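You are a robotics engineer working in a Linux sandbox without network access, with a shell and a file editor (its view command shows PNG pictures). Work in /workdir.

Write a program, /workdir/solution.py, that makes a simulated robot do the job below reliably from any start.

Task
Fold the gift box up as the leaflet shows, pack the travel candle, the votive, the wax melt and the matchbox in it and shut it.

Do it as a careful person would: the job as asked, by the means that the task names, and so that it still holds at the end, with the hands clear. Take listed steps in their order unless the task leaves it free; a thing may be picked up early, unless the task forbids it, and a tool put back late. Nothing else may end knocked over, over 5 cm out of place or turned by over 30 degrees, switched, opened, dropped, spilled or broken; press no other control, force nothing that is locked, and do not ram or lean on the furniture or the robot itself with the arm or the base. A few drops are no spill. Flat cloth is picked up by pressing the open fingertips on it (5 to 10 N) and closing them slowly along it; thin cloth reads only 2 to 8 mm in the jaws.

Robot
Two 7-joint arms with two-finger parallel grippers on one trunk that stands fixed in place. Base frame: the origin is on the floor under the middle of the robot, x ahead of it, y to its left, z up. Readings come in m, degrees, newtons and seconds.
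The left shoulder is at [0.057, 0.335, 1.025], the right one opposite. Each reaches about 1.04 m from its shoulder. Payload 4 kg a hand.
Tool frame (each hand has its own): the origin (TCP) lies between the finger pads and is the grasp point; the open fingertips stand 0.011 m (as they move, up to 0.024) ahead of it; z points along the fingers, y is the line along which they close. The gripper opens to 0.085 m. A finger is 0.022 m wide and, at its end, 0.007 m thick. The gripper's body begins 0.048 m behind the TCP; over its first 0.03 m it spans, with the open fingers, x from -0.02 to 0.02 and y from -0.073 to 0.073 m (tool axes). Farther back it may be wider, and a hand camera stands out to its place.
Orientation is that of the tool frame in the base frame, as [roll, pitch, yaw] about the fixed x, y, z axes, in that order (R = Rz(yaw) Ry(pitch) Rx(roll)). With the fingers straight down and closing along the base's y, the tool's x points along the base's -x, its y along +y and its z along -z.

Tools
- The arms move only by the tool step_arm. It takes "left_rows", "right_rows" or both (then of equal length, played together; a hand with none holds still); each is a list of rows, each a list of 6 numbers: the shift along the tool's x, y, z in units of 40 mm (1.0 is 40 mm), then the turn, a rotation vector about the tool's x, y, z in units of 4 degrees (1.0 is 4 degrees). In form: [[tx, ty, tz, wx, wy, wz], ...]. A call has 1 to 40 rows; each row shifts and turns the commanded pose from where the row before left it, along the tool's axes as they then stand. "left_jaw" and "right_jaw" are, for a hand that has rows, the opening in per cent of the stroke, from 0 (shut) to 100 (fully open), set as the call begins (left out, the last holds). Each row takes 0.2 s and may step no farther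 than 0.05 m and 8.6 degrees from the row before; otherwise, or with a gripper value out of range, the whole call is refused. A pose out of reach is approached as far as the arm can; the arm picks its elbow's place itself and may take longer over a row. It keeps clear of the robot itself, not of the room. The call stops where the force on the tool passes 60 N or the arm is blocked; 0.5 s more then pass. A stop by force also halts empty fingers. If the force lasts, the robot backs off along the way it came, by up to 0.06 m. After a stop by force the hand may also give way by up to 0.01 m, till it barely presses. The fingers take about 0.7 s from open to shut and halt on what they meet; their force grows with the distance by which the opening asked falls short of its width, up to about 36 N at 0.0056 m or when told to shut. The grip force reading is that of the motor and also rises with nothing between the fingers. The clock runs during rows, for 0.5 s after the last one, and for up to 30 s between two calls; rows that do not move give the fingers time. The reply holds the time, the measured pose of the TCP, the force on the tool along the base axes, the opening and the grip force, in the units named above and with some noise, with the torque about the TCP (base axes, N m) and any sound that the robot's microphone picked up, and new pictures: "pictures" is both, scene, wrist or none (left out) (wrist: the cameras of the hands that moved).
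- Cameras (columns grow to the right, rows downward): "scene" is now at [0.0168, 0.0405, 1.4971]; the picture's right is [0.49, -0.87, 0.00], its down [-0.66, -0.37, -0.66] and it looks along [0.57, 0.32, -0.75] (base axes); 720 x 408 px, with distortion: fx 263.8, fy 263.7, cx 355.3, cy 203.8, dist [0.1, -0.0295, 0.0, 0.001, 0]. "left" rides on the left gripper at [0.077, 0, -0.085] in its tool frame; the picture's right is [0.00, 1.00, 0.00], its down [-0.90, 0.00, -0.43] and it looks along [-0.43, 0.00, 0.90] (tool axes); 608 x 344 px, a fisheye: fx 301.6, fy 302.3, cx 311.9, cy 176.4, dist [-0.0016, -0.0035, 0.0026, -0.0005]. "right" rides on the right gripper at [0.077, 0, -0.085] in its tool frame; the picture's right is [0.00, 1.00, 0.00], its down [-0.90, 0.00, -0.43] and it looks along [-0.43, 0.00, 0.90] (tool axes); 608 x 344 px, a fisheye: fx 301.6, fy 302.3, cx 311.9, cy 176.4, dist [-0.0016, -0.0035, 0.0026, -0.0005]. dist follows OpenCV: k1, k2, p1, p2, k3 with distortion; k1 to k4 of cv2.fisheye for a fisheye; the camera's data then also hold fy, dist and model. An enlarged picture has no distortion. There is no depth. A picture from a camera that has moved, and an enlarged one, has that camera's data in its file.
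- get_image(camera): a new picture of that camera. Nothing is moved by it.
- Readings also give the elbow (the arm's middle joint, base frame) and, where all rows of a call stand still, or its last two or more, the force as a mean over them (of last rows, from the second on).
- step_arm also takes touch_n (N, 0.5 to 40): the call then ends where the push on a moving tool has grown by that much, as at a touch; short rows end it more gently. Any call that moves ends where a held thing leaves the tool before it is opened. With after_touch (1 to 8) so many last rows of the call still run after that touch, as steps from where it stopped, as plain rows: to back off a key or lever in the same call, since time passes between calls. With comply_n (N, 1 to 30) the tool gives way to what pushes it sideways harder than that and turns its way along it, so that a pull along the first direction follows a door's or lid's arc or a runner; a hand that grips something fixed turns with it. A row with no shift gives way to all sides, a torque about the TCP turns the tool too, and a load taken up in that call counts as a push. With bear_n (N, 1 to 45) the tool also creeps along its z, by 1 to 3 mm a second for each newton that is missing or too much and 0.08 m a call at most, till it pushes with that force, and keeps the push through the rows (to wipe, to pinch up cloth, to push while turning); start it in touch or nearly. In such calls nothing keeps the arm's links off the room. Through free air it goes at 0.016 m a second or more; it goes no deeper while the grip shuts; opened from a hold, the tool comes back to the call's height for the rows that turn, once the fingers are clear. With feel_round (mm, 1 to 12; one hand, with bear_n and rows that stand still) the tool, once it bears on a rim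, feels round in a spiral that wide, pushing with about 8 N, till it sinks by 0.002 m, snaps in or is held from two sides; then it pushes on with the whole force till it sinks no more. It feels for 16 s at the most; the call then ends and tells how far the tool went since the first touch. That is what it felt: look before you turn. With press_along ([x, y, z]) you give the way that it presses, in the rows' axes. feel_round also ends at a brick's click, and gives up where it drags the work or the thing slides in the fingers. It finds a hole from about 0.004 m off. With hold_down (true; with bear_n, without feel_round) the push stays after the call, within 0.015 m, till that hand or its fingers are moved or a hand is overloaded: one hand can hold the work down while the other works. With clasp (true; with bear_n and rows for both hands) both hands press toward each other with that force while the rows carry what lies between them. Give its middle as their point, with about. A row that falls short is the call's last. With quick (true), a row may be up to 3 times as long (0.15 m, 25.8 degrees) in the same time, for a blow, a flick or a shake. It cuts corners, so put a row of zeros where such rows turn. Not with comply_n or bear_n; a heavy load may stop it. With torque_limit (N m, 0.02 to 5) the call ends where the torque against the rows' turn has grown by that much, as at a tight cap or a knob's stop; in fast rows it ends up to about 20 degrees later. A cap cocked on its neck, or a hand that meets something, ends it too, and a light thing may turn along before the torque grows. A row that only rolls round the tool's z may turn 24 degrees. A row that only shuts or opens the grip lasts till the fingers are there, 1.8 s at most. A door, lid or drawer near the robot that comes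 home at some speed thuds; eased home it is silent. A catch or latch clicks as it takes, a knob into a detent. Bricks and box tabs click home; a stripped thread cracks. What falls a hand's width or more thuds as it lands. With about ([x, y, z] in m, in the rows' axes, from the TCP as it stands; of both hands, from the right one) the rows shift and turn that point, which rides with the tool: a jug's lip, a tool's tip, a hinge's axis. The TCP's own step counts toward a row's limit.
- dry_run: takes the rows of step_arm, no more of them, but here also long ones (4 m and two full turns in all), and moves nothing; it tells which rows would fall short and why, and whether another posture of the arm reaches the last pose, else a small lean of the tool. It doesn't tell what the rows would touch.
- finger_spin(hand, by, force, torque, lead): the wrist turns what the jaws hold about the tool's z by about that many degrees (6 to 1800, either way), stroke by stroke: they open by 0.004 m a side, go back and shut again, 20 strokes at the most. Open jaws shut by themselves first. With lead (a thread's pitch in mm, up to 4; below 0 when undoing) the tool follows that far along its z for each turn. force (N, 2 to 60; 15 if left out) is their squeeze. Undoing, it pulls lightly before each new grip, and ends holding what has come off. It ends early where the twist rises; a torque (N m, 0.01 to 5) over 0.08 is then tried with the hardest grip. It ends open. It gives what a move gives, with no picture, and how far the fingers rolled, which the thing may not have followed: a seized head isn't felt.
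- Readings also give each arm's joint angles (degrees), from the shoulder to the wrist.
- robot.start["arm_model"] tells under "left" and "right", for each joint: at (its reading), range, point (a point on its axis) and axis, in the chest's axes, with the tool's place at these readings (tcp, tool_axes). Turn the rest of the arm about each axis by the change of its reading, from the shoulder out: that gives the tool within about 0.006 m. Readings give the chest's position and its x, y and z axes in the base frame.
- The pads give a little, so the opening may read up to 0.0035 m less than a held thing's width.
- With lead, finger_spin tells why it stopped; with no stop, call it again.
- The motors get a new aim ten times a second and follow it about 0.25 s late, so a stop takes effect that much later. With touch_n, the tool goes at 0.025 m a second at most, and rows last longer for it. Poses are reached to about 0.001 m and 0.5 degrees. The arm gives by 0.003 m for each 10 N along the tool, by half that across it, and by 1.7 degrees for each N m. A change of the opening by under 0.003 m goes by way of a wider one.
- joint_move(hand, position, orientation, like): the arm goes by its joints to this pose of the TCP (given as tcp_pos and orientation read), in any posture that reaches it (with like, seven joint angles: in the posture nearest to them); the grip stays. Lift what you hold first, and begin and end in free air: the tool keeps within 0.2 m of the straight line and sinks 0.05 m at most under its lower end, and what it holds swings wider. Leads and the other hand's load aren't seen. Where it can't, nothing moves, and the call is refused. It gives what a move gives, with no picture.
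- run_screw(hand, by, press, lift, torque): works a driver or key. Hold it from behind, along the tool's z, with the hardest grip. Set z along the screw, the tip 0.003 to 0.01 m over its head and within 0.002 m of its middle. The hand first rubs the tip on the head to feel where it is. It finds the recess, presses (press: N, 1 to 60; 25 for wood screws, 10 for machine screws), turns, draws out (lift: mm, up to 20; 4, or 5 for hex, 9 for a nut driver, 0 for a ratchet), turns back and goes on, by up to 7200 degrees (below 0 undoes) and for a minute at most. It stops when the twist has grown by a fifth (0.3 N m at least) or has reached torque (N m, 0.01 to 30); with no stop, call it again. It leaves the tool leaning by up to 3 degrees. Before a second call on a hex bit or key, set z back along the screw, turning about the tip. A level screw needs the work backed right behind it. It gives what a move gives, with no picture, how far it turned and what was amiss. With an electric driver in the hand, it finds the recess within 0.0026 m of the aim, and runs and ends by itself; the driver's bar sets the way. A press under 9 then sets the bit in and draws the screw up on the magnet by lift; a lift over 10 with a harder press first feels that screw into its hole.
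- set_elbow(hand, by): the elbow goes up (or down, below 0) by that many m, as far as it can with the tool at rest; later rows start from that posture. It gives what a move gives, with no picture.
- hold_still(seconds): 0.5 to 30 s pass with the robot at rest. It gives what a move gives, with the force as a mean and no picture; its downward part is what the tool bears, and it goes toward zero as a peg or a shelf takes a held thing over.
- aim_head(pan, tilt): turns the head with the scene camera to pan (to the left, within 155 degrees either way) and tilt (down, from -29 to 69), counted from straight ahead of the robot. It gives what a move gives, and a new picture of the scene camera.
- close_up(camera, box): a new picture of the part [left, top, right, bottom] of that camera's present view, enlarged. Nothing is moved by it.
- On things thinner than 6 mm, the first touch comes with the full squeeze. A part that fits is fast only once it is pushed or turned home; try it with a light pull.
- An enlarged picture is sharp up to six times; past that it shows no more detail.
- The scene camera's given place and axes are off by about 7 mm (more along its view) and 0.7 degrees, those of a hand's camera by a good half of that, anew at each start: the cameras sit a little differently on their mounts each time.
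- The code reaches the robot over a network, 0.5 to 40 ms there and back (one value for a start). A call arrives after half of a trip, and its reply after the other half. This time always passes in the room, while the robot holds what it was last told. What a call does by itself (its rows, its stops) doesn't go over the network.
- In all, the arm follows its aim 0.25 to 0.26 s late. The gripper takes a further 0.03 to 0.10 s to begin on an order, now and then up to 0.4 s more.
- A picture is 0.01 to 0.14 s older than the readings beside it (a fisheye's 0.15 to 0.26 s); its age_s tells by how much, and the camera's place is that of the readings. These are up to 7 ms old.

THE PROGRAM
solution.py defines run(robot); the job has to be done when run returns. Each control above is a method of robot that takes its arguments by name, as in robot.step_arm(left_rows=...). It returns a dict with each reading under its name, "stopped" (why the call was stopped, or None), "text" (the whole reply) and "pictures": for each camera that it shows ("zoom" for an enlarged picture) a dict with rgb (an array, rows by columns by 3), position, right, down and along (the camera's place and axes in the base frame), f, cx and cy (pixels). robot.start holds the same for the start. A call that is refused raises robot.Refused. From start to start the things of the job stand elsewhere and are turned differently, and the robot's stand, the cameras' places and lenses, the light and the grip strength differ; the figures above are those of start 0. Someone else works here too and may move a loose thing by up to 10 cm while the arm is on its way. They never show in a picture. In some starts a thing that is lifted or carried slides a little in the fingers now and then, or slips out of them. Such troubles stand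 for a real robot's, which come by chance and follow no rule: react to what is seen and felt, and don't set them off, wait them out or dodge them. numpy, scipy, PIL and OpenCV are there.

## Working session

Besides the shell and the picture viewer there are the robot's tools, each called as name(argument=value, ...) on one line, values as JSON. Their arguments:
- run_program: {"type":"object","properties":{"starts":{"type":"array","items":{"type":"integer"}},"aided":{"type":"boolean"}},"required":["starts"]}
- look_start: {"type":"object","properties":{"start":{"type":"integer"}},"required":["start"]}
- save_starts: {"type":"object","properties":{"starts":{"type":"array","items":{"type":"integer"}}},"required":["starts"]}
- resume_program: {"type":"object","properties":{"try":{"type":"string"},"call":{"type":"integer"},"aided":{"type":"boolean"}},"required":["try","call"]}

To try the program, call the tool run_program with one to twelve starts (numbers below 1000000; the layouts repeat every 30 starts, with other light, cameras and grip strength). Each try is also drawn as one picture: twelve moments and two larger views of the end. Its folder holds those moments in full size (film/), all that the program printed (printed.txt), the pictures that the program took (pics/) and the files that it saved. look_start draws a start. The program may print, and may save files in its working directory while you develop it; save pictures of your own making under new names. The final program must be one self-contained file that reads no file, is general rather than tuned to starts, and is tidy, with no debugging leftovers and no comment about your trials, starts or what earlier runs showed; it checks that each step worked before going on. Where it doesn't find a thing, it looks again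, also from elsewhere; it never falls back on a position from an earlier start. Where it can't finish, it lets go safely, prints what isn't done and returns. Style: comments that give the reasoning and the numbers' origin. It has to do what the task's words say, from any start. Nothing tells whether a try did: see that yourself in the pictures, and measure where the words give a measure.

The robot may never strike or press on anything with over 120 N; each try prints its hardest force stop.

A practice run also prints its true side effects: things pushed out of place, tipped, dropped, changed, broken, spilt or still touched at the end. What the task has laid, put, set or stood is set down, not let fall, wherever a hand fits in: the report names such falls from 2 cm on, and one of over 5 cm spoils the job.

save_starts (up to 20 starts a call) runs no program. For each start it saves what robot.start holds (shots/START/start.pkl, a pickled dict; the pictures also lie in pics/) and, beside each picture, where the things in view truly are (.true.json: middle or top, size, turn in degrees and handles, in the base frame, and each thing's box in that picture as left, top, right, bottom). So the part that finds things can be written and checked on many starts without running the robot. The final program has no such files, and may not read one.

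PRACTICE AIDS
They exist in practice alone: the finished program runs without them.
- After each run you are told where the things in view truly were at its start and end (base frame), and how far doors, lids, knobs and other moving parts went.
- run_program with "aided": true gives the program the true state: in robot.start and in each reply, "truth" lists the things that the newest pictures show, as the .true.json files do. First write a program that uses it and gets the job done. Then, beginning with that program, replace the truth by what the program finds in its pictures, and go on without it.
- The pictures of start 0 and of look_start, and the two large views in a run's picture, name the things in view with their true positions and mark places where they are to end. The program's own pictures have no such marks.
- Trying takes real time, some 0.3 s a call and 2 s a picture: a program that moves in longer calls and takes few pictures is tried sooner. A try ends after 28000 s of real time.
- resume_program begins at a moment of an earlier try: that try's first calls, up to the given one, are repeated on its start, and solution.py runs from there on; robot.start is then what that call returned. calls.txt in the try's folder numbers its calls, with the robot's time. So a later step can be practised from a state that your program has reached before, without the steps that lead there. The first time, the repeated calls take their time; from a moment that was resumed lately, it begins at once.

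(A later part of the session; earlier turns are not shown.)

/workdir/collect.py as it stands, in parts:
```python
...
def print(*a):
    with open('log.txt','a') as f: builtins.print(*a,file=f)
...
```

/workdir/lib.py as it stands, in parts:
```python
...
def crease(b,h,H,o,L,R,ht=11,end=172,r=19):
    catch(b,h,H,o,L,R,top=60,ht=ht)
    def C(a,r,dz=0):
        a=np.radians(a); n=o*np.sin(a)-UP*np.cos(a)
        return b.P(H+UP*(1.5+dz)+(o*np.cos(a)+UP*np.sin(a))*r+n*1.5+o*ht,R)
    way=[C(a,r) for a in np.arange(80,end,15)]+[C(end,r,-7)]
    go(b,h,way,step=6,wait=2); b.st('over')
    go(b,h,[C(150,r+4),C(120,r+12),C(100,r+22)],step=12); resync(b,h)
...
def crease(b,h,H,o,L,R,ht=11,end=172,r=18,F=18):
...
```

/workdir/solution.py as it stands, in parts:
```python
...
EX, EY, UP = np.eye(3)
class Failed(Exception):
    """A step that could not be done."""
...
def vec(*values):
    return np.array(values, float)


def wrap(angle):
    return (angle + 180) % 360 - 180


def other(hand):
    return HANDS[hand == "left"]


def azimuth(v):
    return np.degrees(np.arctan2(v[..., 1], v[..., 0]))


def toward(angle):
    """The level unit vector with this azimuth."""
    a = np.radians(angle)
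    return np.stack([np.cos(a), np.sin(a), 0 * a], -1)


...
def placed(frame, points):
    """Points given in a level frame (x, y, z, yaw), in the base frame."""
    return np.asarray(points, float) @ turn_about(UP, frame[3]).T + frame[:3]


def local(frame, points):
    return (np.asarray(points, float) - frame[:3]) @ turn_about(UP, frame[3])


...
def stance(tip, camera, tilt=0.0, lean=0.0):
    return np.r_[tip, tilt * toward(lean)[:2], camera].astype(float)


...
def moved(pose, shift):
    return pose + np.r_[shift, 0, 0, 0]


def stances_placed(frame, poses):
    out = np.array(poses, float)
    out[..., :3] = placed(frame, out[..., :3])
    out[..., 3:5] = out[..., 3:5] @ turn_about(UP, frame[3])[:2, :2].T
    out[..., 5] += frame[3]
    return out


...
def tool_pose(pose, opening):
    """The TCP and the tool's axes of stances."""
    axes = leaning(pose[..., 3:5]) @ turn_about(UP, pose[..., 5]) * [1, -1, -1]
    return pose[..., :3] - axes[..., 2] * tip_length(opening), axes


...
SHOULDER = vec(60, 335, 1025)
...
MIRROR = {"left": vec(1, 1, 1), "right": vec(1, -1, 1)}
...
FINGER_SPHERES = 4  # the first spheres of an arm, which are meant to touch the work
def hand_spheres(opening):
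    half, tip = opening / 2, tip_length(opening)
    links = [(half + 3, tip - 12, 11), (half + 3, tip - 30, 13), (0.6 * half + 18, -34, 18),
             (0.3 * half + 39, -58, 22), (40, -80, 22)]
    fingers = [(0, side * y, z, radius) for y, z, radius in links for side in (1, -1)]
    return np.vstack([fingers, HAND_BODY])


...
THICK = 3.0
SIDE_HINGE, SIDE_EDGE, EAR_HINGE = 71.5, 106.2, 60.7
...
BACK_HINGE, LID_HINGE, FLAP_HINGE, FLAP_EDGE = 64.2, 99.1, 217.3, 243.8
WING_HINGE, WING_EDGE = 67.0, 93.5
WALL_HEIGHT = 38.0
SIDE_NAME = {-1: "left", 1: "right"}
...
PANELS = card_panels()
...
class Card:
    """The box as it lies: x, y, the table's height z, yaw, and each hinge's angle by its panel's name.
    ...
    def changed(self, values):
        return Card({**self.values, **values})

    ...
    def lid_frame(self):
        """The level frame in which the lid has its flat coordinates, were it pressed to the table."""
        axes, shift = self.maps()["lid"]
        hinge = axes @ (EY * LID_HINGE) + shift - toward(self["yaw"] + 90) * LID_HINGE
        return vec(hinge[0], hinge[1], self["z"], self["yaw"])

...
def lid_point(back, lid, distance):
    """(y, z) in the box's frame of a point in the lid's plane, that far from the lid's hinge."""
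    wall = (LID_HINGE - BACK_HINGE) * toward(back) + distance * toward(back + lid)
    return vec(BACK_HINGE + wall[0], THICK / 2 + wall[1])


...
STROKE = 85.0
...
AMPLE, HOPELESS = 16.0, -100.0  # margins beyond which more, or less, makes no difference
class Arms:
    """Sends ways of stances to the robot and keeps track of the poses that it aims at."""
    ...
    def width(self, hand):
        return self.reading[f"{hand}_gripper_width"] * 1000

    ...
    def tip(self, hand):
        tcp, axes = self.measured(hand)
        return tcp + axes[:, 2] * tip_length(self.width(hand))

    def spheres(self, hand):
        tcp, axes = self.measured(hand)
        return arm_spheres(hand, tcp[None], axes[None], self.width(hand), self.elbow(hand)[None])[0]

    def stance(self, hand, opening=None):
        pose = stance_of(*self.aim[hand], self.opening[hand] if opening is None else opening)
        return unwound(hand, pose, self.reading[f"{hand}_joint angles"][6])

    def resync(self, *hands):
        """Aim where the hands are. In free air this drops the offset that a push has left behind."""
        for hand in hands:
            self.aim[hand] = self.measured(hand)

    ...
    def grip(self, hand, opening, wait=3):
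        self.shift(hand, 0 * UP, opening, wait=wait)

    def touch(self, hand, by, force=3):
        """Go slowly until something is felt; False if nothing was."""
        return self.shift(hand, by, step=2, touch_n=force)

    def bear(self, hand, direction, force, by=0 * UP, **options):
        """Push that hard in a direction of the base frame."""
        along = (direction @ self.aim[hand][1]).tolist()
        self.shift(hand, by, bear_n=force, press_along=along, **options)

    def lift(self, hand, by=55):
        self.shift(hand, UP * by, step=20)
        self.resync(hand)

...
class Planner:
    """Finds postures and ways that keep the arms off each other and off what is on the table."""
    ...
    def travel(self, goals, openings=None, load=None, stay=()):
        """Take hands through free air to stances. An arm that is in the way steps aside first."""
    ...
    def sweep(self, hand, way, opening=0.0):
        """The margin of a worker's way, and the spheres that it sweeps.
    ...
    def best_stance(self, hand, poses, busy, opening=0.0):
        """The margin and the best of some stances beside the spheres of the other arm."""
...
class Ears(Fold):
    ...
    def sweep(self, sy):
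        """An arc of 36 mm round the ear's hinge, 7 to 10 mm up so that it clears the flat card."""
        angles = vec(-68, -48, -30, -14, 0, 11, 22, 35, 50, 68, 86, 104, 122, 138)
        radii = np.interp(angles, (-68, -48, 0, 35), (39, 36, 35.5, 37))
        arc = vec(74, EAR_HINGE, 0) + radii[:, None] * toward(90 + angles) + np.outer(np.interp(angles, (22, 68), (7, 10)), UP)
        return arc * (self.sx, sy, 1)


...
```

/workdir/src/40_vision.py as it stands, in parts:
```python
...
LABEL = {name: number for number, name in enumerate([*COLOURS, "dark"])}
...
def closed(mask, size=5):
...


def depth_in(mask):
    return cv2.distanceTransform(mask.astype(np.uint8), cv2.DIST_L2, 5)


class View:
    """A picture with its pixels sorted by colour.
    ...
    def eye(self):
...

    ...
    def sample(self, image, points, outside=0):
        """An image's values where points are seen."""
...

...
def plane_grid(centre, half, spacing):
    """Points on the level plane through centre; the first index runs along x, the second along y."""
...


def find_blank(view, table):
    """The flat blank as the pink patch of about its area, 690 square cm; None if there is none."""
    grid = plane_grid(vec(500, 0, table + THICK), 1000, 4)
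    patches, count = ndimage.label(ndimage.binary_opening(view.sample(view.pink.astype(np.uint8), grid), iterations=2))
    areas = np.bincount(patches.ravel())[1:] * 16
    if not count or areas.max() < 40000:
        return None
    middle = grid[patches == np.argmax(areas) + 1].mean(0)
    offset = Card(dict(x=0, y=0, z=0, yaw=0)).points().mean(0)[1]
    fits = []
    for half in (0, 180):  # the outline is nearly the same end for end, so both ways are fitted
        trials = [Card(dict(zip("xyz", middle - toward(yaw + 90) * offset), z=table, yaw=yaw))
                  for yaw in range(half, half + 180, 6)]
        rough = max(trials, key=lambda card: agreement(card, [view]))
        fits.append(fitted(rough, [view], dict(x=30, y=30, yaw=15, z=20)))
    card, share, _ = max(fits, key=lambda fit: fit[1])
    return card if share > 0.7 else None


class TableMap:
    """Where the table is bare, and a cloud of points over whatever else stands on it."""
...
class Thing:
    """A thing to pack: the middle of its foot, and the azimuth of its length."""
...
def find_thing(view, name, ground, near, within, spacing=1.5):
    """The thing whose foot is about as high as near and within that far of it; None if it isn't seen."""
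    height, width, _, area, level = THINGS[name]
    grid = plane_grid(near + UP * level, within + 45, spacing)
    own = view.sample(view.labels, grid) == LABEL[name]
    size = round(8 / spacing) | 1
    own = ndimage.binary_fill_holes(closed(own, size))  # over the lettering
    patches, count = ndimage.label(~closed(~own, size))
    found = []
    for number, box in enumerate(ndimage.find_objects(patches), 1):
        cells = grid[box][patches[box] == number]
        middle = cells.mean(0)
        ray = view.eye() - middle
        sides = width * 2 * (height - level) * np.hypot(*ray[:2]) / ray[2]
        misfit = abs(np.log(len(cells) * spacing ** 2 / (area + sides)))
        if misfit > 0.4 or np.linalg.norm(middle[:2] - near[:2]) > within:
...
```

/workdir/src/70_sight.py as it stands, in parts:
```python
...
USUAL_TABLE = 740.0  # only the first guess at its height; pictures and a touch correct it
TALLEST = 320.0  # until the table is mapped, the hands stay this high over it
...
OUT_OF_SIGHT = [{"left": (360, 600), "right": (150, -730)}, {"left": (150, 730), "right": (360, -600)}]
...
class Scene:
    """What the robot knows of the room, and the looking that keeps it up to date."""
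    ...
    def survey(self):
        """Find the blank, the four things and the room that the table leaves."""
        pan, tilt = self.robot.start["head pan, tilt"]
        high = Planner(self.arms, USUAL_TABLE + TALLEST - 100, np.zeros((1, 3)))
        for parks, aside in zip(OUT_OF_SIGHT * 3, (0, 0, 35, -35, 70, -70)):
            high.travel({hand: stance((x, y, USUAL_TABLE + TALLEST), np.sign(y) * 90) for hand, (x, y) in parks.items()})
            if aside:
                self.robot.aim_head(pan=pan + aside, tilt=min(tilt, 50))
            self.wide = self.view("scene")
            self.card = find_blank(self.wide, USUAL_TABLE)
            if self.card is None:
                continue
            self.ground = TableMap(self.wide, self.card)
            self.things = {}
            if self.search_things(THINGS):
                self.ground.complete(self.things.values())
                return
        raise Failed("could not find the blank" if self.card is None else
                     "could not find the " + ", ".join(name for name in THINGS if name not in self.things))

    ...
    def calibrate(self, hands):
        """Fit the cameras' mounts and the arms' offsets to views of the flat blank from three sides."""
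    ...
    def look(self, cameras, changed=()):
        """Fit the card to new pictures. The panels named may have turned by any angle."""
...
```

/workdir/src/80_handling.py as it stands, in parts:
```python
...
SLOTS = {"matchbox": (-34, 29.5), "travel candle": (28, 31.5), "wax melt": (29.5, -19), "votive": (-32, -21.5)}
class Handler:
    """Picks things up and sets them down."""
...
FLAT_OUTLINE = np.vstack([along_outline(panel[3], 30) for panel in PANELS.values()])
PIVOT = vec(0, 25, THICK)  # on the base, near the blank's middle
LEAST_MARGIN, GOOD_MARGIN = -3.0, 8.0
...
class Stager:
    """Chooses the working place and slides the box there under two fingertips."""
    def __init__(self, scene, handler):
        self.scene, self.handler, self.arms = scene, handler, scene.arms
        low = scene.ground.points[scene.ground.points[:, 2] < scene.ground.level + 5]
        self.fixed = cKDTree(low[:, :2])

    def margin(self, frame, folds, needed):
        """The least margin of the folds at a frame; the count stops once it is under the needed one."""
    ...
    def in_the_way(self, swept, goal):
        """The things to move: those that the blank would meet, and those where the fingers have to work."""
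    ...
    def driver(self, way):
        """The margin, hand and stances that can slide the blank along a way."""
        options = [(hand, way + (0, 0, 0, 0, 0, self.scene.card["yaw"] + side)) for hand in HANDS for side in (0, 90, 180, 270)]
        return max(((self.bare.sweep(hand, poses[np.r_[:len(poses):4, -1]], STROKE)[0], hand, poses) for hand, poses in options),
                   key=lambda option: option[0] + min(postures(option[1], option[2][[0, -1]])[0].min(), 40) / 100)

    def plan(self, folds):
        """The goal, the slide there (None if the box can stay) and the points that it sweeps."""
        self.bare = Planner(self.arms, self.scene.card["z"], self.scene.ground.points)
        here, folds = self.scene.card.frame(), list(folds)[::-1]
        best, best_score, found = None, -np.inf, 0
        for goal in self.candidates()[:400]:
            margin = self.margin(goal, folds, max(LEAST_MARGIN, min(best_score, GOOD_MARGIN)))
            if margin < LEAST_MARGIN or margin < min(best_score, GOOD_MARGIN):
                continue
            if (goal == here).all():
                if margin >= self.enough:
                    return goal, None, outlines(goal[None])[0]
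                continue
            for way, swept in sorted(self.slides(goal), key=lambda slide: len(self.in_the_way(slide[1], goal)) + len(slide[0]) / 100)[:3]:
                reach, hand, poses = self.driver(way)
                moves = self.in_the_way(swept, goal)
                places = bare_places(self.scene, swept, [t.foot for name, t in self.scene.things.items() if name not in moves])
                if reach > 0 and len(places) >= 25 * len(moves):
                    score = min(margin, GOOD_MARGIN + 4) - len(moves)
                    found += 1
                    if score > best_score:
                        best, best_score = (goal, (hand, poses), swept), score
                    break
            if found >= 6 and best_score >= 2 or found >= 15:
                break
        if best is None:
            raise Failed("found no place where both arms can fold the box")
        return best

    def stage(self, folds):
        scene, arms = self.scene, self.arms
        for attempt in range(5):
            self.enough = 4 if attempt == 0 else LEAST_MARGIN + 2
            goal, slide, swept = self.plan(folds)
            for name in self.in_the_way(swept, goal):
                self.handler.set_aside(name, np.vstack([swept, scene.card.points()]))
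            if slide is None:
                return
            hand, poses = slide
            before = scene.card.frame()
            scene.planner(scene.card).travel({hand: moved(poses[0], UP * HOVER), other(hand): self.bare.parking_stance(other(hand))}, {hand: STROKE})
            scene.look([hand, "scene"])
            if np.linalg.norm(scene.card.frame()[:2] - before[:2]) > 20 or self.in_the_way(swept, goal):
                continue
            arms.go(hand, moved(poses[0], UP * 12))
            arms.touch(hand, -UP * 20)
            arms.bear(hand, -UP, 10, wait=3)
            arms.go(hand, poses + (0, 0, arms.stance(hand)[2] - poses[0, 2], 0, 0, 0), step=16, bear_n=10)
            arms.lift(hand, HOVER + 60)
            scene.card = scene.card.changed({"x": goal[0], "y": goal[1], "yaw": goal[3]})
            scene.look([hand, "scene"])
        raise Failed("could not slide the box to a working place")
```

```bash
cd /workdir; python3 - <<'E'
import re
def sub(f,a,b,n=1):
    s=open(f).read(); assert s.count(a)>=1,(f,a); open(f,'w').write(s.replace(a,b) if n==0 else s.replace(a,b,n))
sub('src/40_vision.py','''    own = view.sample(view.labels, grid) == LABEL[name]
    size = round(8 / spacing) | 1
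    own = ndimage.binary_fill_holes(closed(own, size))  # over the lettering
''','''    labels, size = view.sample(view.labels, grid), round(8 / spacing) | 1
    # Where the votive's yellow blurs into the grey table, it has the candle's colour.
    near_votive = depth_in(closed(labels != LABEL["votive"], size)) * spacing < 4
    labels[near_votive & (labels == LABEL["travel candle"])] = LABEL["votive"]
    own = ndimage.binary_fill_holes(closed(labels == LABEL[name], size))  # over the lettering
''')
sub('src/40_vision.py','def find_blank(view, table):','def find_blank(view, table, doubt):')
sub('src/40_vision.py','dict(x=30, y=30, yaw=15, z=20)','dict(x=30, y=30, yaw=15, z=doubt)')
sub('src/70_sight.py','''        pan, tilt = self.robot.start["head pan, tilt"]
        high = Planner(self.arms, USUAL_TABLE + TALLEST - 100, np.zeros((1, 3)))
        for parks, aside in zip(OUT_OF_SIGHT * 3, (0, 0, 35, -35, 70, -70)):
            high.travel({hand: stance((x, y, USUAL_TABLE + TALLEST), np.sign(y) * 90) for hand, (x, y) in parks.items()})
            if aside:
                self.robot.aim_head(pan=pan + aside, tilt=min(tilt, 50))
            self.wide = self.view("scene")
            self.card = find_blank(self.wide, USUAL_TABLE)
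''','''        pan, tilt = self.arms.reading["head pan, tilt"]
        table, doubt = (self.card["z"], 0.01) if self.card else (USUAL_TABLE, 20)
        planner = self.planner() if self.card else Planner(self.arms, table + TALLEST - 100, np.zeros((1, 3)))
        for parks, aside in zip(OUT_OF_SIGHT * 3, (0, 0, 35, -35, 70, -70)):
            planner.travel({hand: stance((x, y, table + TALLEST), np.sign(y) * 90) for hand, (x, y) in parks.items()})
            if aside:
                self.robot.aim_head(pan=pan + aside, tilt=min(tilt, 50))
            self.wide = self.view("scene")
            self.card = find_blank(self.wide, table, doubt)
''')
sub('src/80_handling.py','''        self.scene, self.handler, self.arms = scene, handler, scene.arms
        low = scene.ground.points[scene.ground.points[:, 2] < scene.ground.level + 5]
        self.fixed = cKDTree(low[:, :2])
''','''        self.scene, self.handler, self.arms = scene, handler, scene.arms
        points = scene.ground.points
        self.bare = Planner(self.arms, scene.card["z"], points)
        self.fixed = cKDTree(points[points[:, 2] < scene.ground.level + 5, :2])
''')
sub('src/80_handling.py','''    def plan(self, folds):
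        """The goal, the slide there (None if the box can stay) and the points that it sweeps."""
        self.bare = Planner(self.arms, self.scene.card["z"], self.scene.ground.points)
''','''    def plan(self, folds, enough):
        """The goal, the slide there (None if the box can stay) and the points that it sweeps."""
''')
sub('src/80_handling.py','margin >= self.enough','margin >= enough')
sub('src/80_handling.py','''            self.enough = 4 if attempt == 0 else LEAST_MARGIN + 2
            goal, slide, swept = self.plan(folds)
''','''            goal, slide, swept = self.plan(folds, 4 if attempt == 0 else LEAST_MARGIN + 2)
''')
sub('src/80_handling.py','PIVOT = vec(0, 25, THICK)  # on the base, near the blank\'s middle','PIVOT, SPREAD = vec(0, 10, THICK), 60.0  # two fingertips there, that far apart, fit between the walls too')
sub('src/80_handling.py','-1]], STROKE)[0]','-1]], SPREAD)[0]')
sub('src/80_handling.py','{hand: STROKE})','{hand: SPREAD})')
E
cat > src/60_folds.py <<'E'
# ---------------------------------------------------------------------------------------------
# The folds as ways of the fingertips
# ---------------------------------------------------------------------------------------------
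# A crease springs back by about half of its deepest bend, so a panel that is to stand upright is
# first laid right over. Shut fingers are 22 mm wide on their flat sides, and 14 mm thick at the
# bevelled end. The flat side lifts a cut edge by friction; the bevel would press it down.

HALF_WIDTH, HALF_THICK = 11.0, 7.0
HOVER = 70.0  # the fingertips' height between steps, well over the 38 mm walls


def profile(points, camera, x=0.0, tilt=0.0):
    """Stances from (y, z) points in one upright plane; the hand leans toward +y."""
    return stances([(x, y, z) for y, z in points], camera, tilt, 90)


def pressing_stances(spots, tilts, leans=range(0, 360, 20), cameras=range(0, 360, 30)):
    """Stances in which the lowest corner or edge of the shut fingertips is on one of the spots."""
    poses = np.array([stance(*choice) for choice in itertools.product(spots, cameras, tilts, leans)])
    axes = tool_pose(poses, 0)[1]
    poses[:, :3] += (axes[:, :, :2] * (np.tanh(6 * axes[:, 2:, :2]) * (HALF_WIDTH, HALF_THICK))).sum(2)
    return poses


def clear_of_card(poses, states):
    """Those stances whose hand stays off the card's raised panels in all of these states."""
    points = np.vstack([Card(dict(state, x=0, y=0, z=0, yaw=0)).points() for state in states])
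    tcp, axes = tool_pose(poses, 0)
    model = hand_spheres(0)
    centres = tcp[:, None] + model[:, :3] @ axes.transpose(0, 2, 1)
    gaps = cKDTree(points[points[:, 2] > 8]).query(centres)[0] - model[:, 3]
    return poses[(gaps.min(1) > 4) & ((centres[:, :, 2] - model[:, 3])[:, FINGER_SPHERES:].min(1) > 20)]


SIDES_UP = {f"{side} side": 90 for side in SIDE_NAME.values()}
EARS_IN = {name: 90 for name in PANELS if name.endswith("ear")}
TRAY = {**SIDES_UP, **EARS_IN, "front": 90, "top": 87, "inner": 92}
LID_READY = {**TRAY, "flap": 88, "left wing": 88, "right wing": 88}
LID_PANELS = ("back", "lid", "flap", "left wing", "right wing")


class Worker:
    """The hand that folds. Its ways are given in the fold's frame."""

    def __init__(self, scene, hand, frame, camera):
        self.scene, self.arms, self.hand, self.frame, self.camera = scene, scene.arms, hand, frame, camera

    def go(self, way, opening=None, **options):
        return self.arms.go(self.hand, stances_placed(self.frame, way), opening, **options)

    def relax(self):
        self.arms.resync(self.hand)

    def lift_edge(self, hinge, length, push, top, camera, half=HALF_WIDTH):
        """Press against a flat panel's cut edge and take it along its arc, up to that angle.

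        hinge is a frame whose y points out along the panel. The finger slides in on the table, as
        the edge is only 3 mm high.
        """
        arms, hand = self.arms, self.hand
        inward = toward(self.frame[3] + hinge[3] - 90)
        self.go(stances(placed(hinge, [(0, length + half + 5, z) for z in (50, 6)]), camera), wait=1)
        arms.touch(hand, -UP * 12)
        arms.bear(hand, -UP, 2, inward * 5, step=1, wait=1)
        arms.bear(hand, inward, push, wait=6)
        start = arms.stance(hand)
        arms.go(hand, [moved(start, inward * (length * (1 - np.cos(a)) + 1) + UP * length * np.sin(a))
                       for a in np.radians(np.arange(5, top + 1, 5))])


class Fold:
    """A step for two hands, in the box's frame.

    ways are the worker's whole ways, by the azimuth of its camera. holds are the stances from which
    the other hand can hold the card down. presses are that hand's second stances, if it needs any.
    result holds the angles that the step should leave, and least those that count as done.
    """

    opening = 0.0
    force = 28.0  # the holder's push; with the table's friction it outweighs the worker's 18 N
    presses = None

    def frame(self, card):
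        return card.frame()

    def done(self, card):
        return all(card[name] >= angle for name, angle in self.least.items())

    def plan(self, planner, frame):
        """The margin, the worker, its camera's azimuth and the holder's stance that suit best."""
        best = (HOPELESS, None, None, None)
        sweeps = [(*planner.sweep(hand, stances_placed(frame, way), self.opening), hand, camera)
                  for hand in HANDS for camera, way in self.ways.items()]
        for margin, busy, hand, camera in sorted(sweeps, key=lambda sweep: -sweep[0]):
            if margin > best[0]:
                beside, hold = planner.best_stance(other(hand), stances_placed(frame, self.holds), busy)
                margin = min(margin, beside)
            if margin > best[0] and self.presses is not None:
                margin = min(margin, planner.best_stance(other(hand), stances_placed(frame, self.presses), busy[-1])[0])
            if margin > best[0]:
                best = (margin, hand, camera, hold)
        return best


class Crease(Fold):
    """Lift a panel by its edge, get under it and lay it right over."""

    def __init__(self, name, length, push, spots, state):
        self.name, self.length, self.push = name, length, push
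        self.task = f"fold up the {name}"
        self.result, self.least = {name: 86}, {name: 74}
        _, hinge, axis, outline = PANELS[name]
        middle = hinge + axis * ((outline.mean(0) - hinge) @ axis)
        self.hinge = vec(*middle[:2], 0, azimuth(np.cross(UP, axis)) - 90)
        # Places of the finger's inner corner. Let go, the lifted panel stays some 25 degrees up. The
        # corner then runs round the hinge on the panel's outer face, at 0.7 of its length.
        radius = 0.7 * length
        self.back_off = [(length + 4, 18), (length + 0.7 * push + 4, 6)]
        self.under = [(length + 2, 3), (length - 4, 5), (0.55 * length, 0.42 * length), (0.2 * length, 0.58 * length)]
        self.over = [self.on_face(angle, radius) for angle in (100, 115, 130, 145, 160, 170)]
        self.away = [self.on_face(angle, radius + more) for angle, more in ((150, 4), (120, 12), (100, 22))]
        self.hover = (length + 5, HOVER)
        points = [self.hover, (length + 20, 0), self.over[2], self.over[-1]]
        self.ways = {self.hinge[3] + side: self.stances(points, self.hinge[3] + side) for side in (90, -90)}
        states = [{**state, name: angle} for angle in (90, 130, 170)]
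        self.holds = clear_of_card(pressing_stances(spots, (20, 28, 36)), states)

    def frame(self, card):
        return card.lid_frame() if self.name in LID_PANELS else card.frame()

    @staticmethod
    def on_face(angle, radius):
        return (radius * toward(angle) + THICK / 2 * toward(angle - 90))[:2] + (0, THICK / 2)

    def stances(self, corners, camera):
        """From places of the finger's inner corner, as distances out from the hinge and up."""
        return stances(placed(self.hinge, [(0, out + HALF_WIDTH, z) for out, z in corners]), camera)

    def work(self, worker):
        camera = worker.camera
        if worker.scene.card[self.name] < 20:
            worker.lift_edge(self.hinge, self.length, self.push, 50, camera)
            worker.go(self.stances(self.back_off, camera), step=10)
            worker.relax()
        else:
            worker.go(self.stances(self.back_off, camera), step=20)
        worker.go(self.stances(self.under + self.over, camera), step=6)
        worker.arms.bear(worker.hand, -UP, 20, wait=3)
        worker.go(self.stances(self.away + [self.hover], camera), step=14)


def side_crease(sx):
    return Crease(f"{SIDE_NAME[sx]} side", SIDE_EDGE - SIDE_HINGE, 14, [(-30 * sx, y, THICK) for y in (-25, 0, 25)], SIDES_UP)


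def wing_crease(sx):
    return Crease(f"{SIDE_NAME[sx]} wing", WING_EDGE - WING_HINGE, 18, [(-25 * sx, y, THICK) for y in (140, 170)], LID_READY)


def flap_crease():
    return Crease("flap", FLAP_EDGE - FLAP_HINGE, 18, [(x, 140, THICK) for x in (-25, 0, 25)], TRAY)


class Ears(Fold):
    """Sweep the two ears of one standing side wall round to lie along its inside."""

    def __init__(self, sx):
        self.sx, self.side = sx, f"{SIDE_NAME[sx]} side"
        self.task = f"turn in the {SIDE_NAME[sx]} ears"
        self.names = {sy: f"{SIDE_NAME[sx]} {end} ear" for sy, end in ((-1, "front"), (1, "back"))}
        self.result = {**dict.fromkeys(self.names.values(), 84), self.side: 86}
        self.least = {**dict.fromkeys(self.names.values(), 66), self.side: 74}
        outline = [(115, 0, HOVER), (115, 58, 8), (74, 97, 7), (38, 60, 10), (38, 0, 10)]
        points = [(sx * x, sy * y, z) for sy in (-1, 1) for x, y, z in outline]
        self.ways = {camera: stances(points, camera) for camera in (-90, 90)}
        holds = pressing_stances([(-32 * sx, 0, THICK)], (20, 28, 36))
        self.holds = clear_of_card(holds, [{**SIDES_UP, **EARS_IN}])

    def work(self, worker):
        def go(points, sy=1, **options):
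            worker.go(stances(np.multiply(points, (self.sx, sy, 1)), worker.camera), **options)

        # An arc of 36 mm round the ear's hinge, 7 to 10 mm up so that it clears the flat card.
        angles = vec(-68, -48, -30, -14, 0, 11, 22, 35, 50, 68, 86, 104, 122, 138)
        radii = np.interp(angles, (-68, -48, 0, 35), (39, 36, 35.5, 37))
        arc = vec(74, EAR_HINGE, 0) + radii[:, None] * toward(90 + angles) + np.outer(np.interp(angles, (22, 68), (7, 10)), UP)
        for sy, name in self.names.items():
            if worker.scene.card[name] < self.least[name]:
                go([(115, 56, 48), (115, 58, 8)], sy, step=25)
                go(arc, sy, step=14)
                go([(38, 38, 14), (30, 45, 50)], sy, step=20)
        # The sweeps bend the wall outward; a push past the upright sets it back.
        go([(105, 0, 50), (100, 0, 15)])
        go([(86, 0, 15), (100, 0, 15)], step=4)
        go([(115, 0, HOVER)])


class Front(Fold):
    """Raise the front wall, roll the inner wall over it, pinch the two together and press the tabs home."""

    task = "fold the front wall over and lock it"
    result, least = {"front": 89, "top": 87, "inner": 92}, {"front": 80, "top": 60}
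    opening = 8.0
    # Places of the finger's inner corner. The inner wall is lifted first and then pushed on, which
    # raises the front wall too and ends with the inner wall hanging into the box.
    back_off = [(-133, 32), (-148, 20), (-148, 5)]
    roll = [(-132, 5), (-125, 15), (-114, 31), (-100, 44), (-88, 51), (-73, 56), (-58, 57), (-45, 54),
            (-40, 48), (-38, 42), (-38, 37)]

    def __init__(self):
        points = [(-155, HOVER), (-160, 5), (-100, 50), (-49, 37)]
        # The hand rolls with its flat side and then turns a quarter, to close across the wall.
        self.ways = {(camera, camera + quarter): np.vstack([profile(points, camera), profile([(-47, 37), (-60, 12)], camera + quarter)])
                     for camera in (-90, 90) for quarter in (90, -90)}
        spots = [(x, y, THICK) for x, y in ((-18, 36), (0, 38), (18, 36))]
        self.holds = clear_of_card(pressing_stances(spots, (20, 28, 36)), [TRAY])
        self.presses = np.vstack([pressing_stances([(54 * sx, -60, WALL_HEIGHT)], (35, 42), 90 - 90 * sx + vec(-40, -20, 0, 20, 40))
                                  for sx in (-1, 1)])

    def work(self, worker):
        camera, spun = worker.camera
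        card = worker.scene.card
        if card["front"] + card["top"] + card["inner"] < 20:
            worker.lift_edge(vec(0, -102, 0, 180), 37, 10, 70, camera)
            worker.go(profile(np.subtract(self.back_off, (HALF_WIDTH, 0)), camera), step=12)
            worker.relax()
        else:
            worker.go(profile(np.subtract(self.back_off[1:], (HALF_WIDTH, 0)), camera), step=20)
        worker.go(profile(np.subtract(self.roll, (HALF_WIDTH, 0)), camera), step=8, wait=1)
        worker.go(profile([(-47, 37)], spun))
        worker.go(profile([(-53, 37), (-53, 15)], spun), 30, step=4, wait=1)
        worker.go(profile([(-60.7, 12)], spun), self.opening, step=3, wait=3)
        self.press_home(worker)
        worker.arms.grip(worker.hand, 30, wait=2)
        worker.go(profile([(-60.7, HOVER)], spun), step=20)

    def press_home(self, worker):
        """The other hand presses on the wall's top until the tabs click into their slots."""
        arms, presser = worker.arms, other(worker.hand)
        arms.lift(presser, HOVER - 10)
        planner = worker.scene.planner(worker.scene.card.changed(self.result))
        pose = worker.scene.planner().best_stance(presser, stances_placed(worker.frame, self.presses), arms.spheres(worker.hand))[1]
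        planner.travel({presser: moved(pose, UP * 22)}, stay=[worker.hand])
        arms.touch(presser, -UP * 26)
        for force in (15, 25, 40):
            arms.bear(presser, -UP, force, wait=6)
        arms.lift(presser, 40)


class Back(Fold):
    """Raise the back wall by the flap. Only a pull bends its crease rather than the lid's.

    The wall does not stay up until the lid is shut, and is laid back for the lid's own folds.
    """

    task = "raise the back wall"
    result, least = {"back": 6, "lid": 6, "flap": 50, "base": -3}, {"flap": 20}
    opening = 20.0
    pull = [(25, 40), (45, 30), (68, 23), (84, 14)]  # angles of the back wall and of the lid
    lay_back = [(65, 12), (45, 11), (20, 10), (0, 0)]

    def __init__(self):
        points = [(FLAP_EDGE + 12, HOVER), (FLAP_EDGE + 12, 0)] + [self.held(*angles) for angles in self.pull]
        self.ways = {camera: profile(points, camera) for camera in (0, 180)}
        states = [{**TRAY, "back": back, "lid": lid} for back, lid in ((10, 60), (45, 35), (70, 28), (88, 18))]
        spots = [(x, y, THICK) for x in (-25, 0, 25) for y in (-12, 8)]
        self.holds = clear_of_card(pressing_stances(spots, (20, 28, 36)), states)

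    @staticmethod
    def held(back, lid):
        """The fingertips' place while they hold the upright flap 8 mm from its crease."""
        return lid_point(back, lid, FLAP_HINGE - LID_HINGE) + (0, 8)

    def work(self, worker):
        camera, length, wide = worker.camera, FLAP_EDGE - LID_HINGE, 50
        if worker.scene.card["lid"] < 12:
            worker.lift_edge(vec(0, LID_HINGE, 0, 0), length, 4, 55, camera, HALF_THICK)
            worker.go(profile([(212, 105), (239, 80), (257, 60)], camera), step=15)
            worker.relax()
        # The lid now stays some 20 degrees up. The outer finger gets behind its end and brings it
        # up between the open fingers, 18 mm deep.
        scoop = [(255, 90), (245, 60), (245, 26)] + [lid_point(*angles, length) - (0, 18) for angles in ((4, 20), (10, 32), (10, 44), (10, 55))]
        scoop = profile(np.subtract(scoop, (wide / 2, 0)), camera)
        worker.go(scoop[:3], wide, step=20)
        worker.go(scoop[3:], step=12, wait=1)
        worker.go(profile([self.held(10, 55)], camera), 0, step=6, wait=3)
        if worker.arms.width(worker.hand) > THICK / 2:
            worker.go(profile([self.held(*angles) for angles in self.pull], camera), step=12, wait=2)
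            worker.go(profile([self.held(*angles) for angles in self.lay_back], camera), step=14)
        worker.arms.grip(worker.hand, 30, wait=2)
        worker.arms.lift(worker.hand, HOVER + 10)


class Shut(Fold):
    """Push the lid over from behind, while the other hand stands on the front wall as a shoehorn."""

    task = "shut the lid"
    force = 20.0
    TILT = 40

    def __init__(self):
        points = [(245, HOVER), (245, 12), (215, 12), (170, 90), (100, 125), (25, 100), (15, 40)]
        self.ways = {camera: profile(points, camera, tilt=self.TILT) for camera in (-90,)}
        self.holds = np.array([stance((x, -64, WALL_HEIGHT), -90, tilt, lean)
                               for x in (-25, 0, 25) for tilt, lean in ((18, -90), (22, -120), (22, -60))])


E
cat > src/90_job.py <<'E'
# ---------------------------------------------------------------------------------------------
# The job
# ---------------------------------------------------------------------------------------------

class Job:
    def __init__(self, robot):
        self.arms = Arms(robot)
        self.scene = Scene(robot, self.arms)
        self.handler = Handler(self.scene)
        # In the leaflet's order.
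        self.folds = [side_crease(1), side_crease(-1), Ears(1), Ears(-1), Front(), Back(),
                      flap_crease(), wing_crease(1), wing_crease(-1), Shut()]

    def steps(self):
        """What is to do, in words and as a call with its arguments."""
        folds = [(fold.task, self.fold, fold) for fold in self.folds]
        packing = [(f"pack the {name}", self.handler.pack, name) for name in SLOTS]
        return [("find the things", self.find_things), ("bring the blank within reach", self.stage),
                ("measure the blank's place", self.measure)] + folds[:-1] + packing + folds[-1:]

    def find_things(self):
        """A first look and touch correct the scene camera; the second look then maps the table truly."""
        scene = self.scene
        scene.survey()
        scene.calibrate([min(HANDS, key=lambda hand: np.linalg.norm(scene.card.frame()[:3] - SHOULDER * MIRROR[hand]))])
        scene.survey()

    def stage(self, first=0):
        Stager(self.scene, self.handler).stage(self.folds[first:])

    def measure(self):
        for _ in range(3):
            if self.scene.calibrate(HANDS):
                return
            self.stage()
        raise Failed("the pictures of the blank do not agree")

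    def take_hold(self, fold):
        """Hold the card down for a fold, with the working hand over its start."""
        scene, arms = self.scene, self.arms
        for _ in range(5):
            planned = fold.frame(scene.card)
            margin, hand, camera, hold = fold.plan(scene.planner(), planned)
            if margin < LEAST_MARGIN - 3 and not scene.packed:
                self.stage(self.folds.index(fold))
                continue
            if hand is None:
                break
            holder, over = other(hand), np.r_[hold[:2], planned[2] + HOVER, hold[3:]]
            scene.planner(scene.card).travel({holder: over, hand: stances_placed(planned, fold.ways[camera][0])}, dict.fromkeys(HANDS, 0))
            scene.look([*HANDS, "scene"])
            frame = fold.frame(scene.card)
            if np.linalg.norm(frame[:2] - planned[:2]) > 12 or abs(wrap(frame[3] - planned[3])) > 6:
                continue
            hold = stances_placed(vec(*frame[:3], frame[3] - planned[3]), moved(hold, -planned[:3]))
            arms.go(holder, [moved(hold, UP * 45), moved(hold, UP * 10)], step=20)
            arms.touch(holder, -UP * 16)
            arms.bear(holder, -UP, fold.force, wait=6, hold_down=True, **({"comply_n": 1} if fold.force > 20 else {}))
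            scene.look([hand])
            return Worker(scene, hand, fold.frame(scene.card), camera)
        raise Failed("the arms can't both reach the box")

    def fold(self, fold):
        scene, arms = self.scene, self.arms
        for _ in range(3):
            worker = self.take_hold(fold)
            fold.work(worker)
            worker.relax()
            holder = other(worker.hand)
            arms.lift(holder, max(scene.card["z"] + HOVER - arms.tip(holder)[2], 1))
            scene.card = scene.card.changed(fold.result)
            scene.look([*HANDS, "scene"], fold.result)
            if fold.done(scene.card):
                return
        raise Failed("it did not stay folded")

    def withdraw(self):
        """Set down whatever is held, let go and take both hands up."""
        arms = self.arms
        for hand in HANDS:
            try:
                arms.resync(hand)
                if arms.width(hand) > arms.opening[hand] + 2:
                    if arms.width(hand) > 25:
                        arms.touch(hand, -UP * 200)
                    arms.grip(hand, min(arms.width(hand) + 12, STROKE))
                if self.scene.card:
                    arms.lift(hand, max(self.scene.card["z"] + 130 - arms.tip(hand)[2], 1))
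            except (Failed, arms.robot.Refused) as trouble:
                print(f"The {hand} hand could not withdraw: {trouble}")


def run(robot):
    job = Job(robot)
    steps = job.steps()
    for number, (_, action, *arguments) in enumerate(steps):
        try:
            action(*arguments)
        except (Failed, robot.Refused) as trouble:
            print(f"Stopped: {trouble}. Not done: {'; '.join(step[0] for step in steps[number:])}.")
            break
    job.withdraw()
E
cat > dev.py <<'E'


import builtins, pickle, time, traceback, zlib, base64, os
np.set_printoptions(suppress=True, precision=1, linewidth=200)
def log(*a):
    with open('log.txt','a') as f: builtins.print(f'[{ROBOT.n} {ROBOT.time:.0f}s]' if ROBOT else '',*a,file=f)
ROBOT=None
TRUE_NAME={'front wall':'front','wall top':'top','inner wall':'inner','back wall':'back','lid flap':'flap','left lid wing':'left wing','right lid wing':'right wing'}
TRUTH={}
def note(r):
    tr=r.get('truth') or []
    if isinstance(tr,dict): tr=tr.get('things',tr)
    fresh={t['name']:t for t in tr}; TRUTH.update(fresh); return fresh
def true_values(T):
    v={TRUE_NAME.get(n[9:],n[9:]):t['now'] for n,t in T.items() if 'now' in t and n.startswith('gift box')}
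    b=T.get('gift box')
    if b: v.update(x=b['centre'][0]*1000,y=b['centre'][1]*1000,z=740.,yaw=b['yaw'],base=-b['tilt'])
    return v
def abbr(n): return n if ' ' not in n else ''.join(w[0] for w in n.split()).upper()
def short(v): return ' '.join(f"{abbr(n)}={a:.0f}" for n,a in v.items())
def versus(card):
    t=true_values(TRUTH); out=[]
    if 'x' in t: out.append(f"at {card.frame()} err {local(card.frame(),(t['x'],t['y'],740))} {wrap(t['yaw']-card['yaw']):.1f}")
    else: out.append(f"at {card.frame()}")
    out+=[f"{abbr(n)}={card[n]:.0f}"+(f"/{t[n]:.0f}" if n in t and abs(t[n]-card[n])>2.5 else '') for n in PANELS if abs(card[n])>2 or abs(t.get(n,0))>2]
    return ' '.join(out)
VIEWS=[]
def spy(robot):
    class R:
        def __getattr__(s,n):
            f=getattr(robot,n)
            if not callable(f) or n=='Refused': return f
            def call(**k):
                r=f(**k); s.n+=1; s.fresh=note(r) or s.fresh; s.time=r.get('time',s.time)
                for l in r['text'].split('\n'):
                    if l.startswith('heard') or 'out of reach' in l: log('   ',l[:150])
                if r.get('stopped') and 'changed' not in r['stopped']: log('    STOP',r['stopped'][:150])
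                return r
            return call
    r=R(); r.n=0; r.fresh=note(robot.start); r.time=robot.start['time']; return r
_view=Scene.view
def view(self,camera,picture=None):
    v=_view(self,camera,picture); P=dict(v.picture); P['rgb']=cv2.imencode('.png',np.asarray(P['rgb']))[1]
    VIEWS.append(dict(n=self.robot.n,cam=camera,pic=P,mount=v.mount,error=v.error.copy(),bulk=np.vstack([self.arms.spheres(h) for h in HANDS]),truth=dict(TRUTH),fresh=list(self.robot.fresh),card=self.card and dict(self.card.values)))
    return v
Scene.view=view
def hook(cls,name,after):
    f=getattr(cls,name)
    def g(self,*a,**k):
        t=time.process_time(); r=f(self,*a,**k); after(self,r,time.process_time()-t,*a,**k); return r
    setattr(cls,name,g)
def things_text(sc):
    return ' '.join(f"{abbr(n)}{(vec(*TRUTH[n]['centre'])*1000-t.foot)[:2] if n in TRUTH else t.foot[:2]}" for n,t in sc.things.items())
hook(Scene,'look',lambda s,r,t,cams,changed=():log(f"  look{len(cams)} {r:.2f} {t:.1f}s",versus(s.card)))
hook(Scene,'survey',lambda s,r,t:log(f"  survey {t:.1f}s",versus(s.card),things_text(s)))
hook(Scene,'calibrate',lambda s,r,t,h:log(f"  calib {r} {t:.1f}s",versus(s.card),{c:e for c,e in s.errors.items()},s.arms.offset))
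hook(Stager,'plan',lambda s,r,t,*a:log(f"  stageplan {t:.1f}s goal",r[0],r[1] and r[1][0],s.in_the_way(r[2],r[0])))
hook(Handler,'pick',lambda s,r,t,name,hand,*a:log(f"  pick {name} {hand}",r and (r[0].foot,name in TRUTH and vec(*TRUTH[name]['centre'])*1000-r[0].foot,r[1][3:]),round(s.arms.width(hand),1)))
hook(Handler,'set_down',lambda s,r,t,hand,thing,grasp,foot,turned:log(f"  set_down {thing.name} {foot} high {r}"))
hook(Handler,'find_again',lambda s,r,t,name,hand:log(f"  find_again {name}",things_text(s.scene)))
hook(Job,'take_hold',lambda s,r,t,fold:log(f"  hold {t:.1f}s worker {r.hand} cam {r.camera} margin {LAST[0]:.0f} holder",local(r.frame,s.arms.tip(other(r.hand))),s.arms.stance(other(r.hand))[3:],s.arms.force(other(r.hand))))
LAST=[0]
hook(Fold,'plan',lambda s,r,t,*a:LAST.__setitem__(0,r[0]))
def state(job):
    sc=job.scene; w=sc.wide; g=dict(sc.ground.__dict__); g.pop('view'); grid=g.pop('grid')
    return zlib.compress(pickle.dumps(dict(errors=sc.errors,card=sc.card.values,offset=job.arms.offset,opening=job.arms.opening,ground=g,
        things={n:(t.foot,t.heading) for n,t in sc.things.items()},packed={n:(t.foot,t.heading) for n,t in sc.packed.items()},
        wide={**w.picture,'rgb':cv2.imencode('.jpg',np.asarray(w.picture['rgb']))[1]})))
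def restore(job,blob):
    d=pickle.loads(zlib.decompress(blob)); sc=job.scene
    sc.errors=d['errors']; sc.card=Card(d['card']); job.arms.offset=d['offset']; job.arms.opening=d['opening']; job.arms.resync(*HANDS)
    sc.things={n:Thing(n,*v) for n,v in d['things'].items()}; sc.packed={n:Thing(n,*v) for n,v in d['packed'].items()}
    sc.wide=View({**d['wide'],'rgb':cv2.imdecode(d['wide']['rgb'],1)},'scene',np.eye(3),sc.errors['scene'],np.zeros((0,4)))
    g=sc.ground=TableMap.__new__(TableMap); g.__dict__.update(d['ground']); g.view=sc.wide; g.grid=plane_grid(vec(500,-100,g.level),900,5.)
RESUME=None; UNTIL=99; EXPERIMENT=None
def run(robot):
    global ROBOT
    robot=ROBOT=spy(robot); job=Job(robot); first=0
    if RESUME: first,robot.n,blob=RESUME; restore(job,base64.b64decode(blob))
    try:
        if EXPERIMENT: EXPERIMENT(job)
        else:
          for k,(words,action,*arguments) in list(enumerate(job.steps()))[first:UNTIL]:
            log('STEP',k,words); action(*arguments)
            open(f'ck_{k+1:02d}_{robot.n}.bin','wb').write(state(job))
          log('ALL DONE')
    except Exception as e:
        log('FAILED',repr(e),' < '.join(f'{f.name}:{f.lineno}' for f in traceback.extract_tb(e.__traceback__)[::-1] if f.name!='g'))
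    pickle.dump(VIEWS,open('views.pkl','wb'))
    if not EXPERIMENT: job.withdraw()
E
cat > B <<'E'
#!/usr/bin/env python3
"""B [until=N] [from=RUN:STEP] [exp=file] -> builds solution.py for development"""
import sys,glob,base64
o=dict(a.split('=') for a in sys.argv[1:])
s=''.join(open(f).read().rstrip('\n')+'\n\n\n' for f in sorted(glob.glob('/workdir/src/*.py'))).rstrip('\n')+'\n'
if 'final' not in o:
    s+=open('/workdir/dev.py').read()
    if 'until' in o: s+=f"UNTIL={o['until']}\n"
    if 'exp' in o: s+=open('/workdir/'+o['exp']).read()
    if 'from' in o:
        r,k=o['from'].split(':'); f=glob.glob(f'/workdir/runs/{r}*/ck_{int(k):02d}_*.bin')[0]; n=int(f.split('_')[-1][:-4])
        s+=f"RESUME=({int(k)},{n},{base64.b64encode(open(f,'rb').read())!r})\n"; print(f.split('/')[-2],'call',n)
open('/workdir/solution.py','w').write(s); compile(s,'s','exec')
E
chmod +x B; ./B until=3; cat vis.py; python3 -c "
import solution as s,time
t=time.time()
class R: pass
import pickle
r=R(); r.start=pickle.load(open('shots/0/start.pkl','rb'))
j=s.Job(r); print(time.time()-t,[x[0] for x in j.steps()])"
```

```text
import glob,pickle,time,sys
exec(''.join(open(f).read() for f in sorted(glob.glob('/workdir/src/[1234]*.py'))))
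np.set_printoptions(suppress=True,precision=2,linewidth=200)
def mkview(d,errors):
    cam='scene' if d['cam'] in('scene','zoom') else d['cam']
    return View(d['pic'],cam,np.eye(3) if cam=='scene' else d['tool'][cam][1],errors[cam],np.vstack(list(d['bulk'].values())))
def overlay(v,card):
    im=np.array(v.picture['rgb']).copy(); im[v.hidden]=im[v.hidden]//2+np.array([0,0,80],'uint8')
    e=v.pink^ndimage.binary_erosion(v.pink); im[e]=(0,255,0)
    m,px=v.drawn(card); ch=v.outline_points(card)
    for p,c in zip(px,ch): cv2.circle(im,(int(round(p[0])),int(round(p[1]))),1 if c else 0,(255,255,0) if c else (0,0,255),-1)
    return im
def sheet(ims,cols,w=520):
    ims=[cv2.resize(i,(w,int(w*.567)),interpolation=cv2.INTER_AREA) for i in ims]
    while len(ims)%cols: ims.append(ims[0]*0)
    cv2.imwrite('/workdir/pics/m.png',np.vstack([np.hstack(ims[i:i+cols]) for i in range(0,len(ims),cols)])[...,::-1])
0.8717327117919922 ['find the things', 'bring the blank within reach', "measure the blank's place", 'fold up the right side', 'fold up the left side', 'turn in the right ears', 'turn in the left ears', 'fold the front wall over and lock it', 'raise the back wall', 'fold up the flap', 'fold up the right wing', 'fold up the left wing', 'pack the matchbox', 'pack the travel candle', 'pack the wax melt', 'pack the votive', 'shut the lid']
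```

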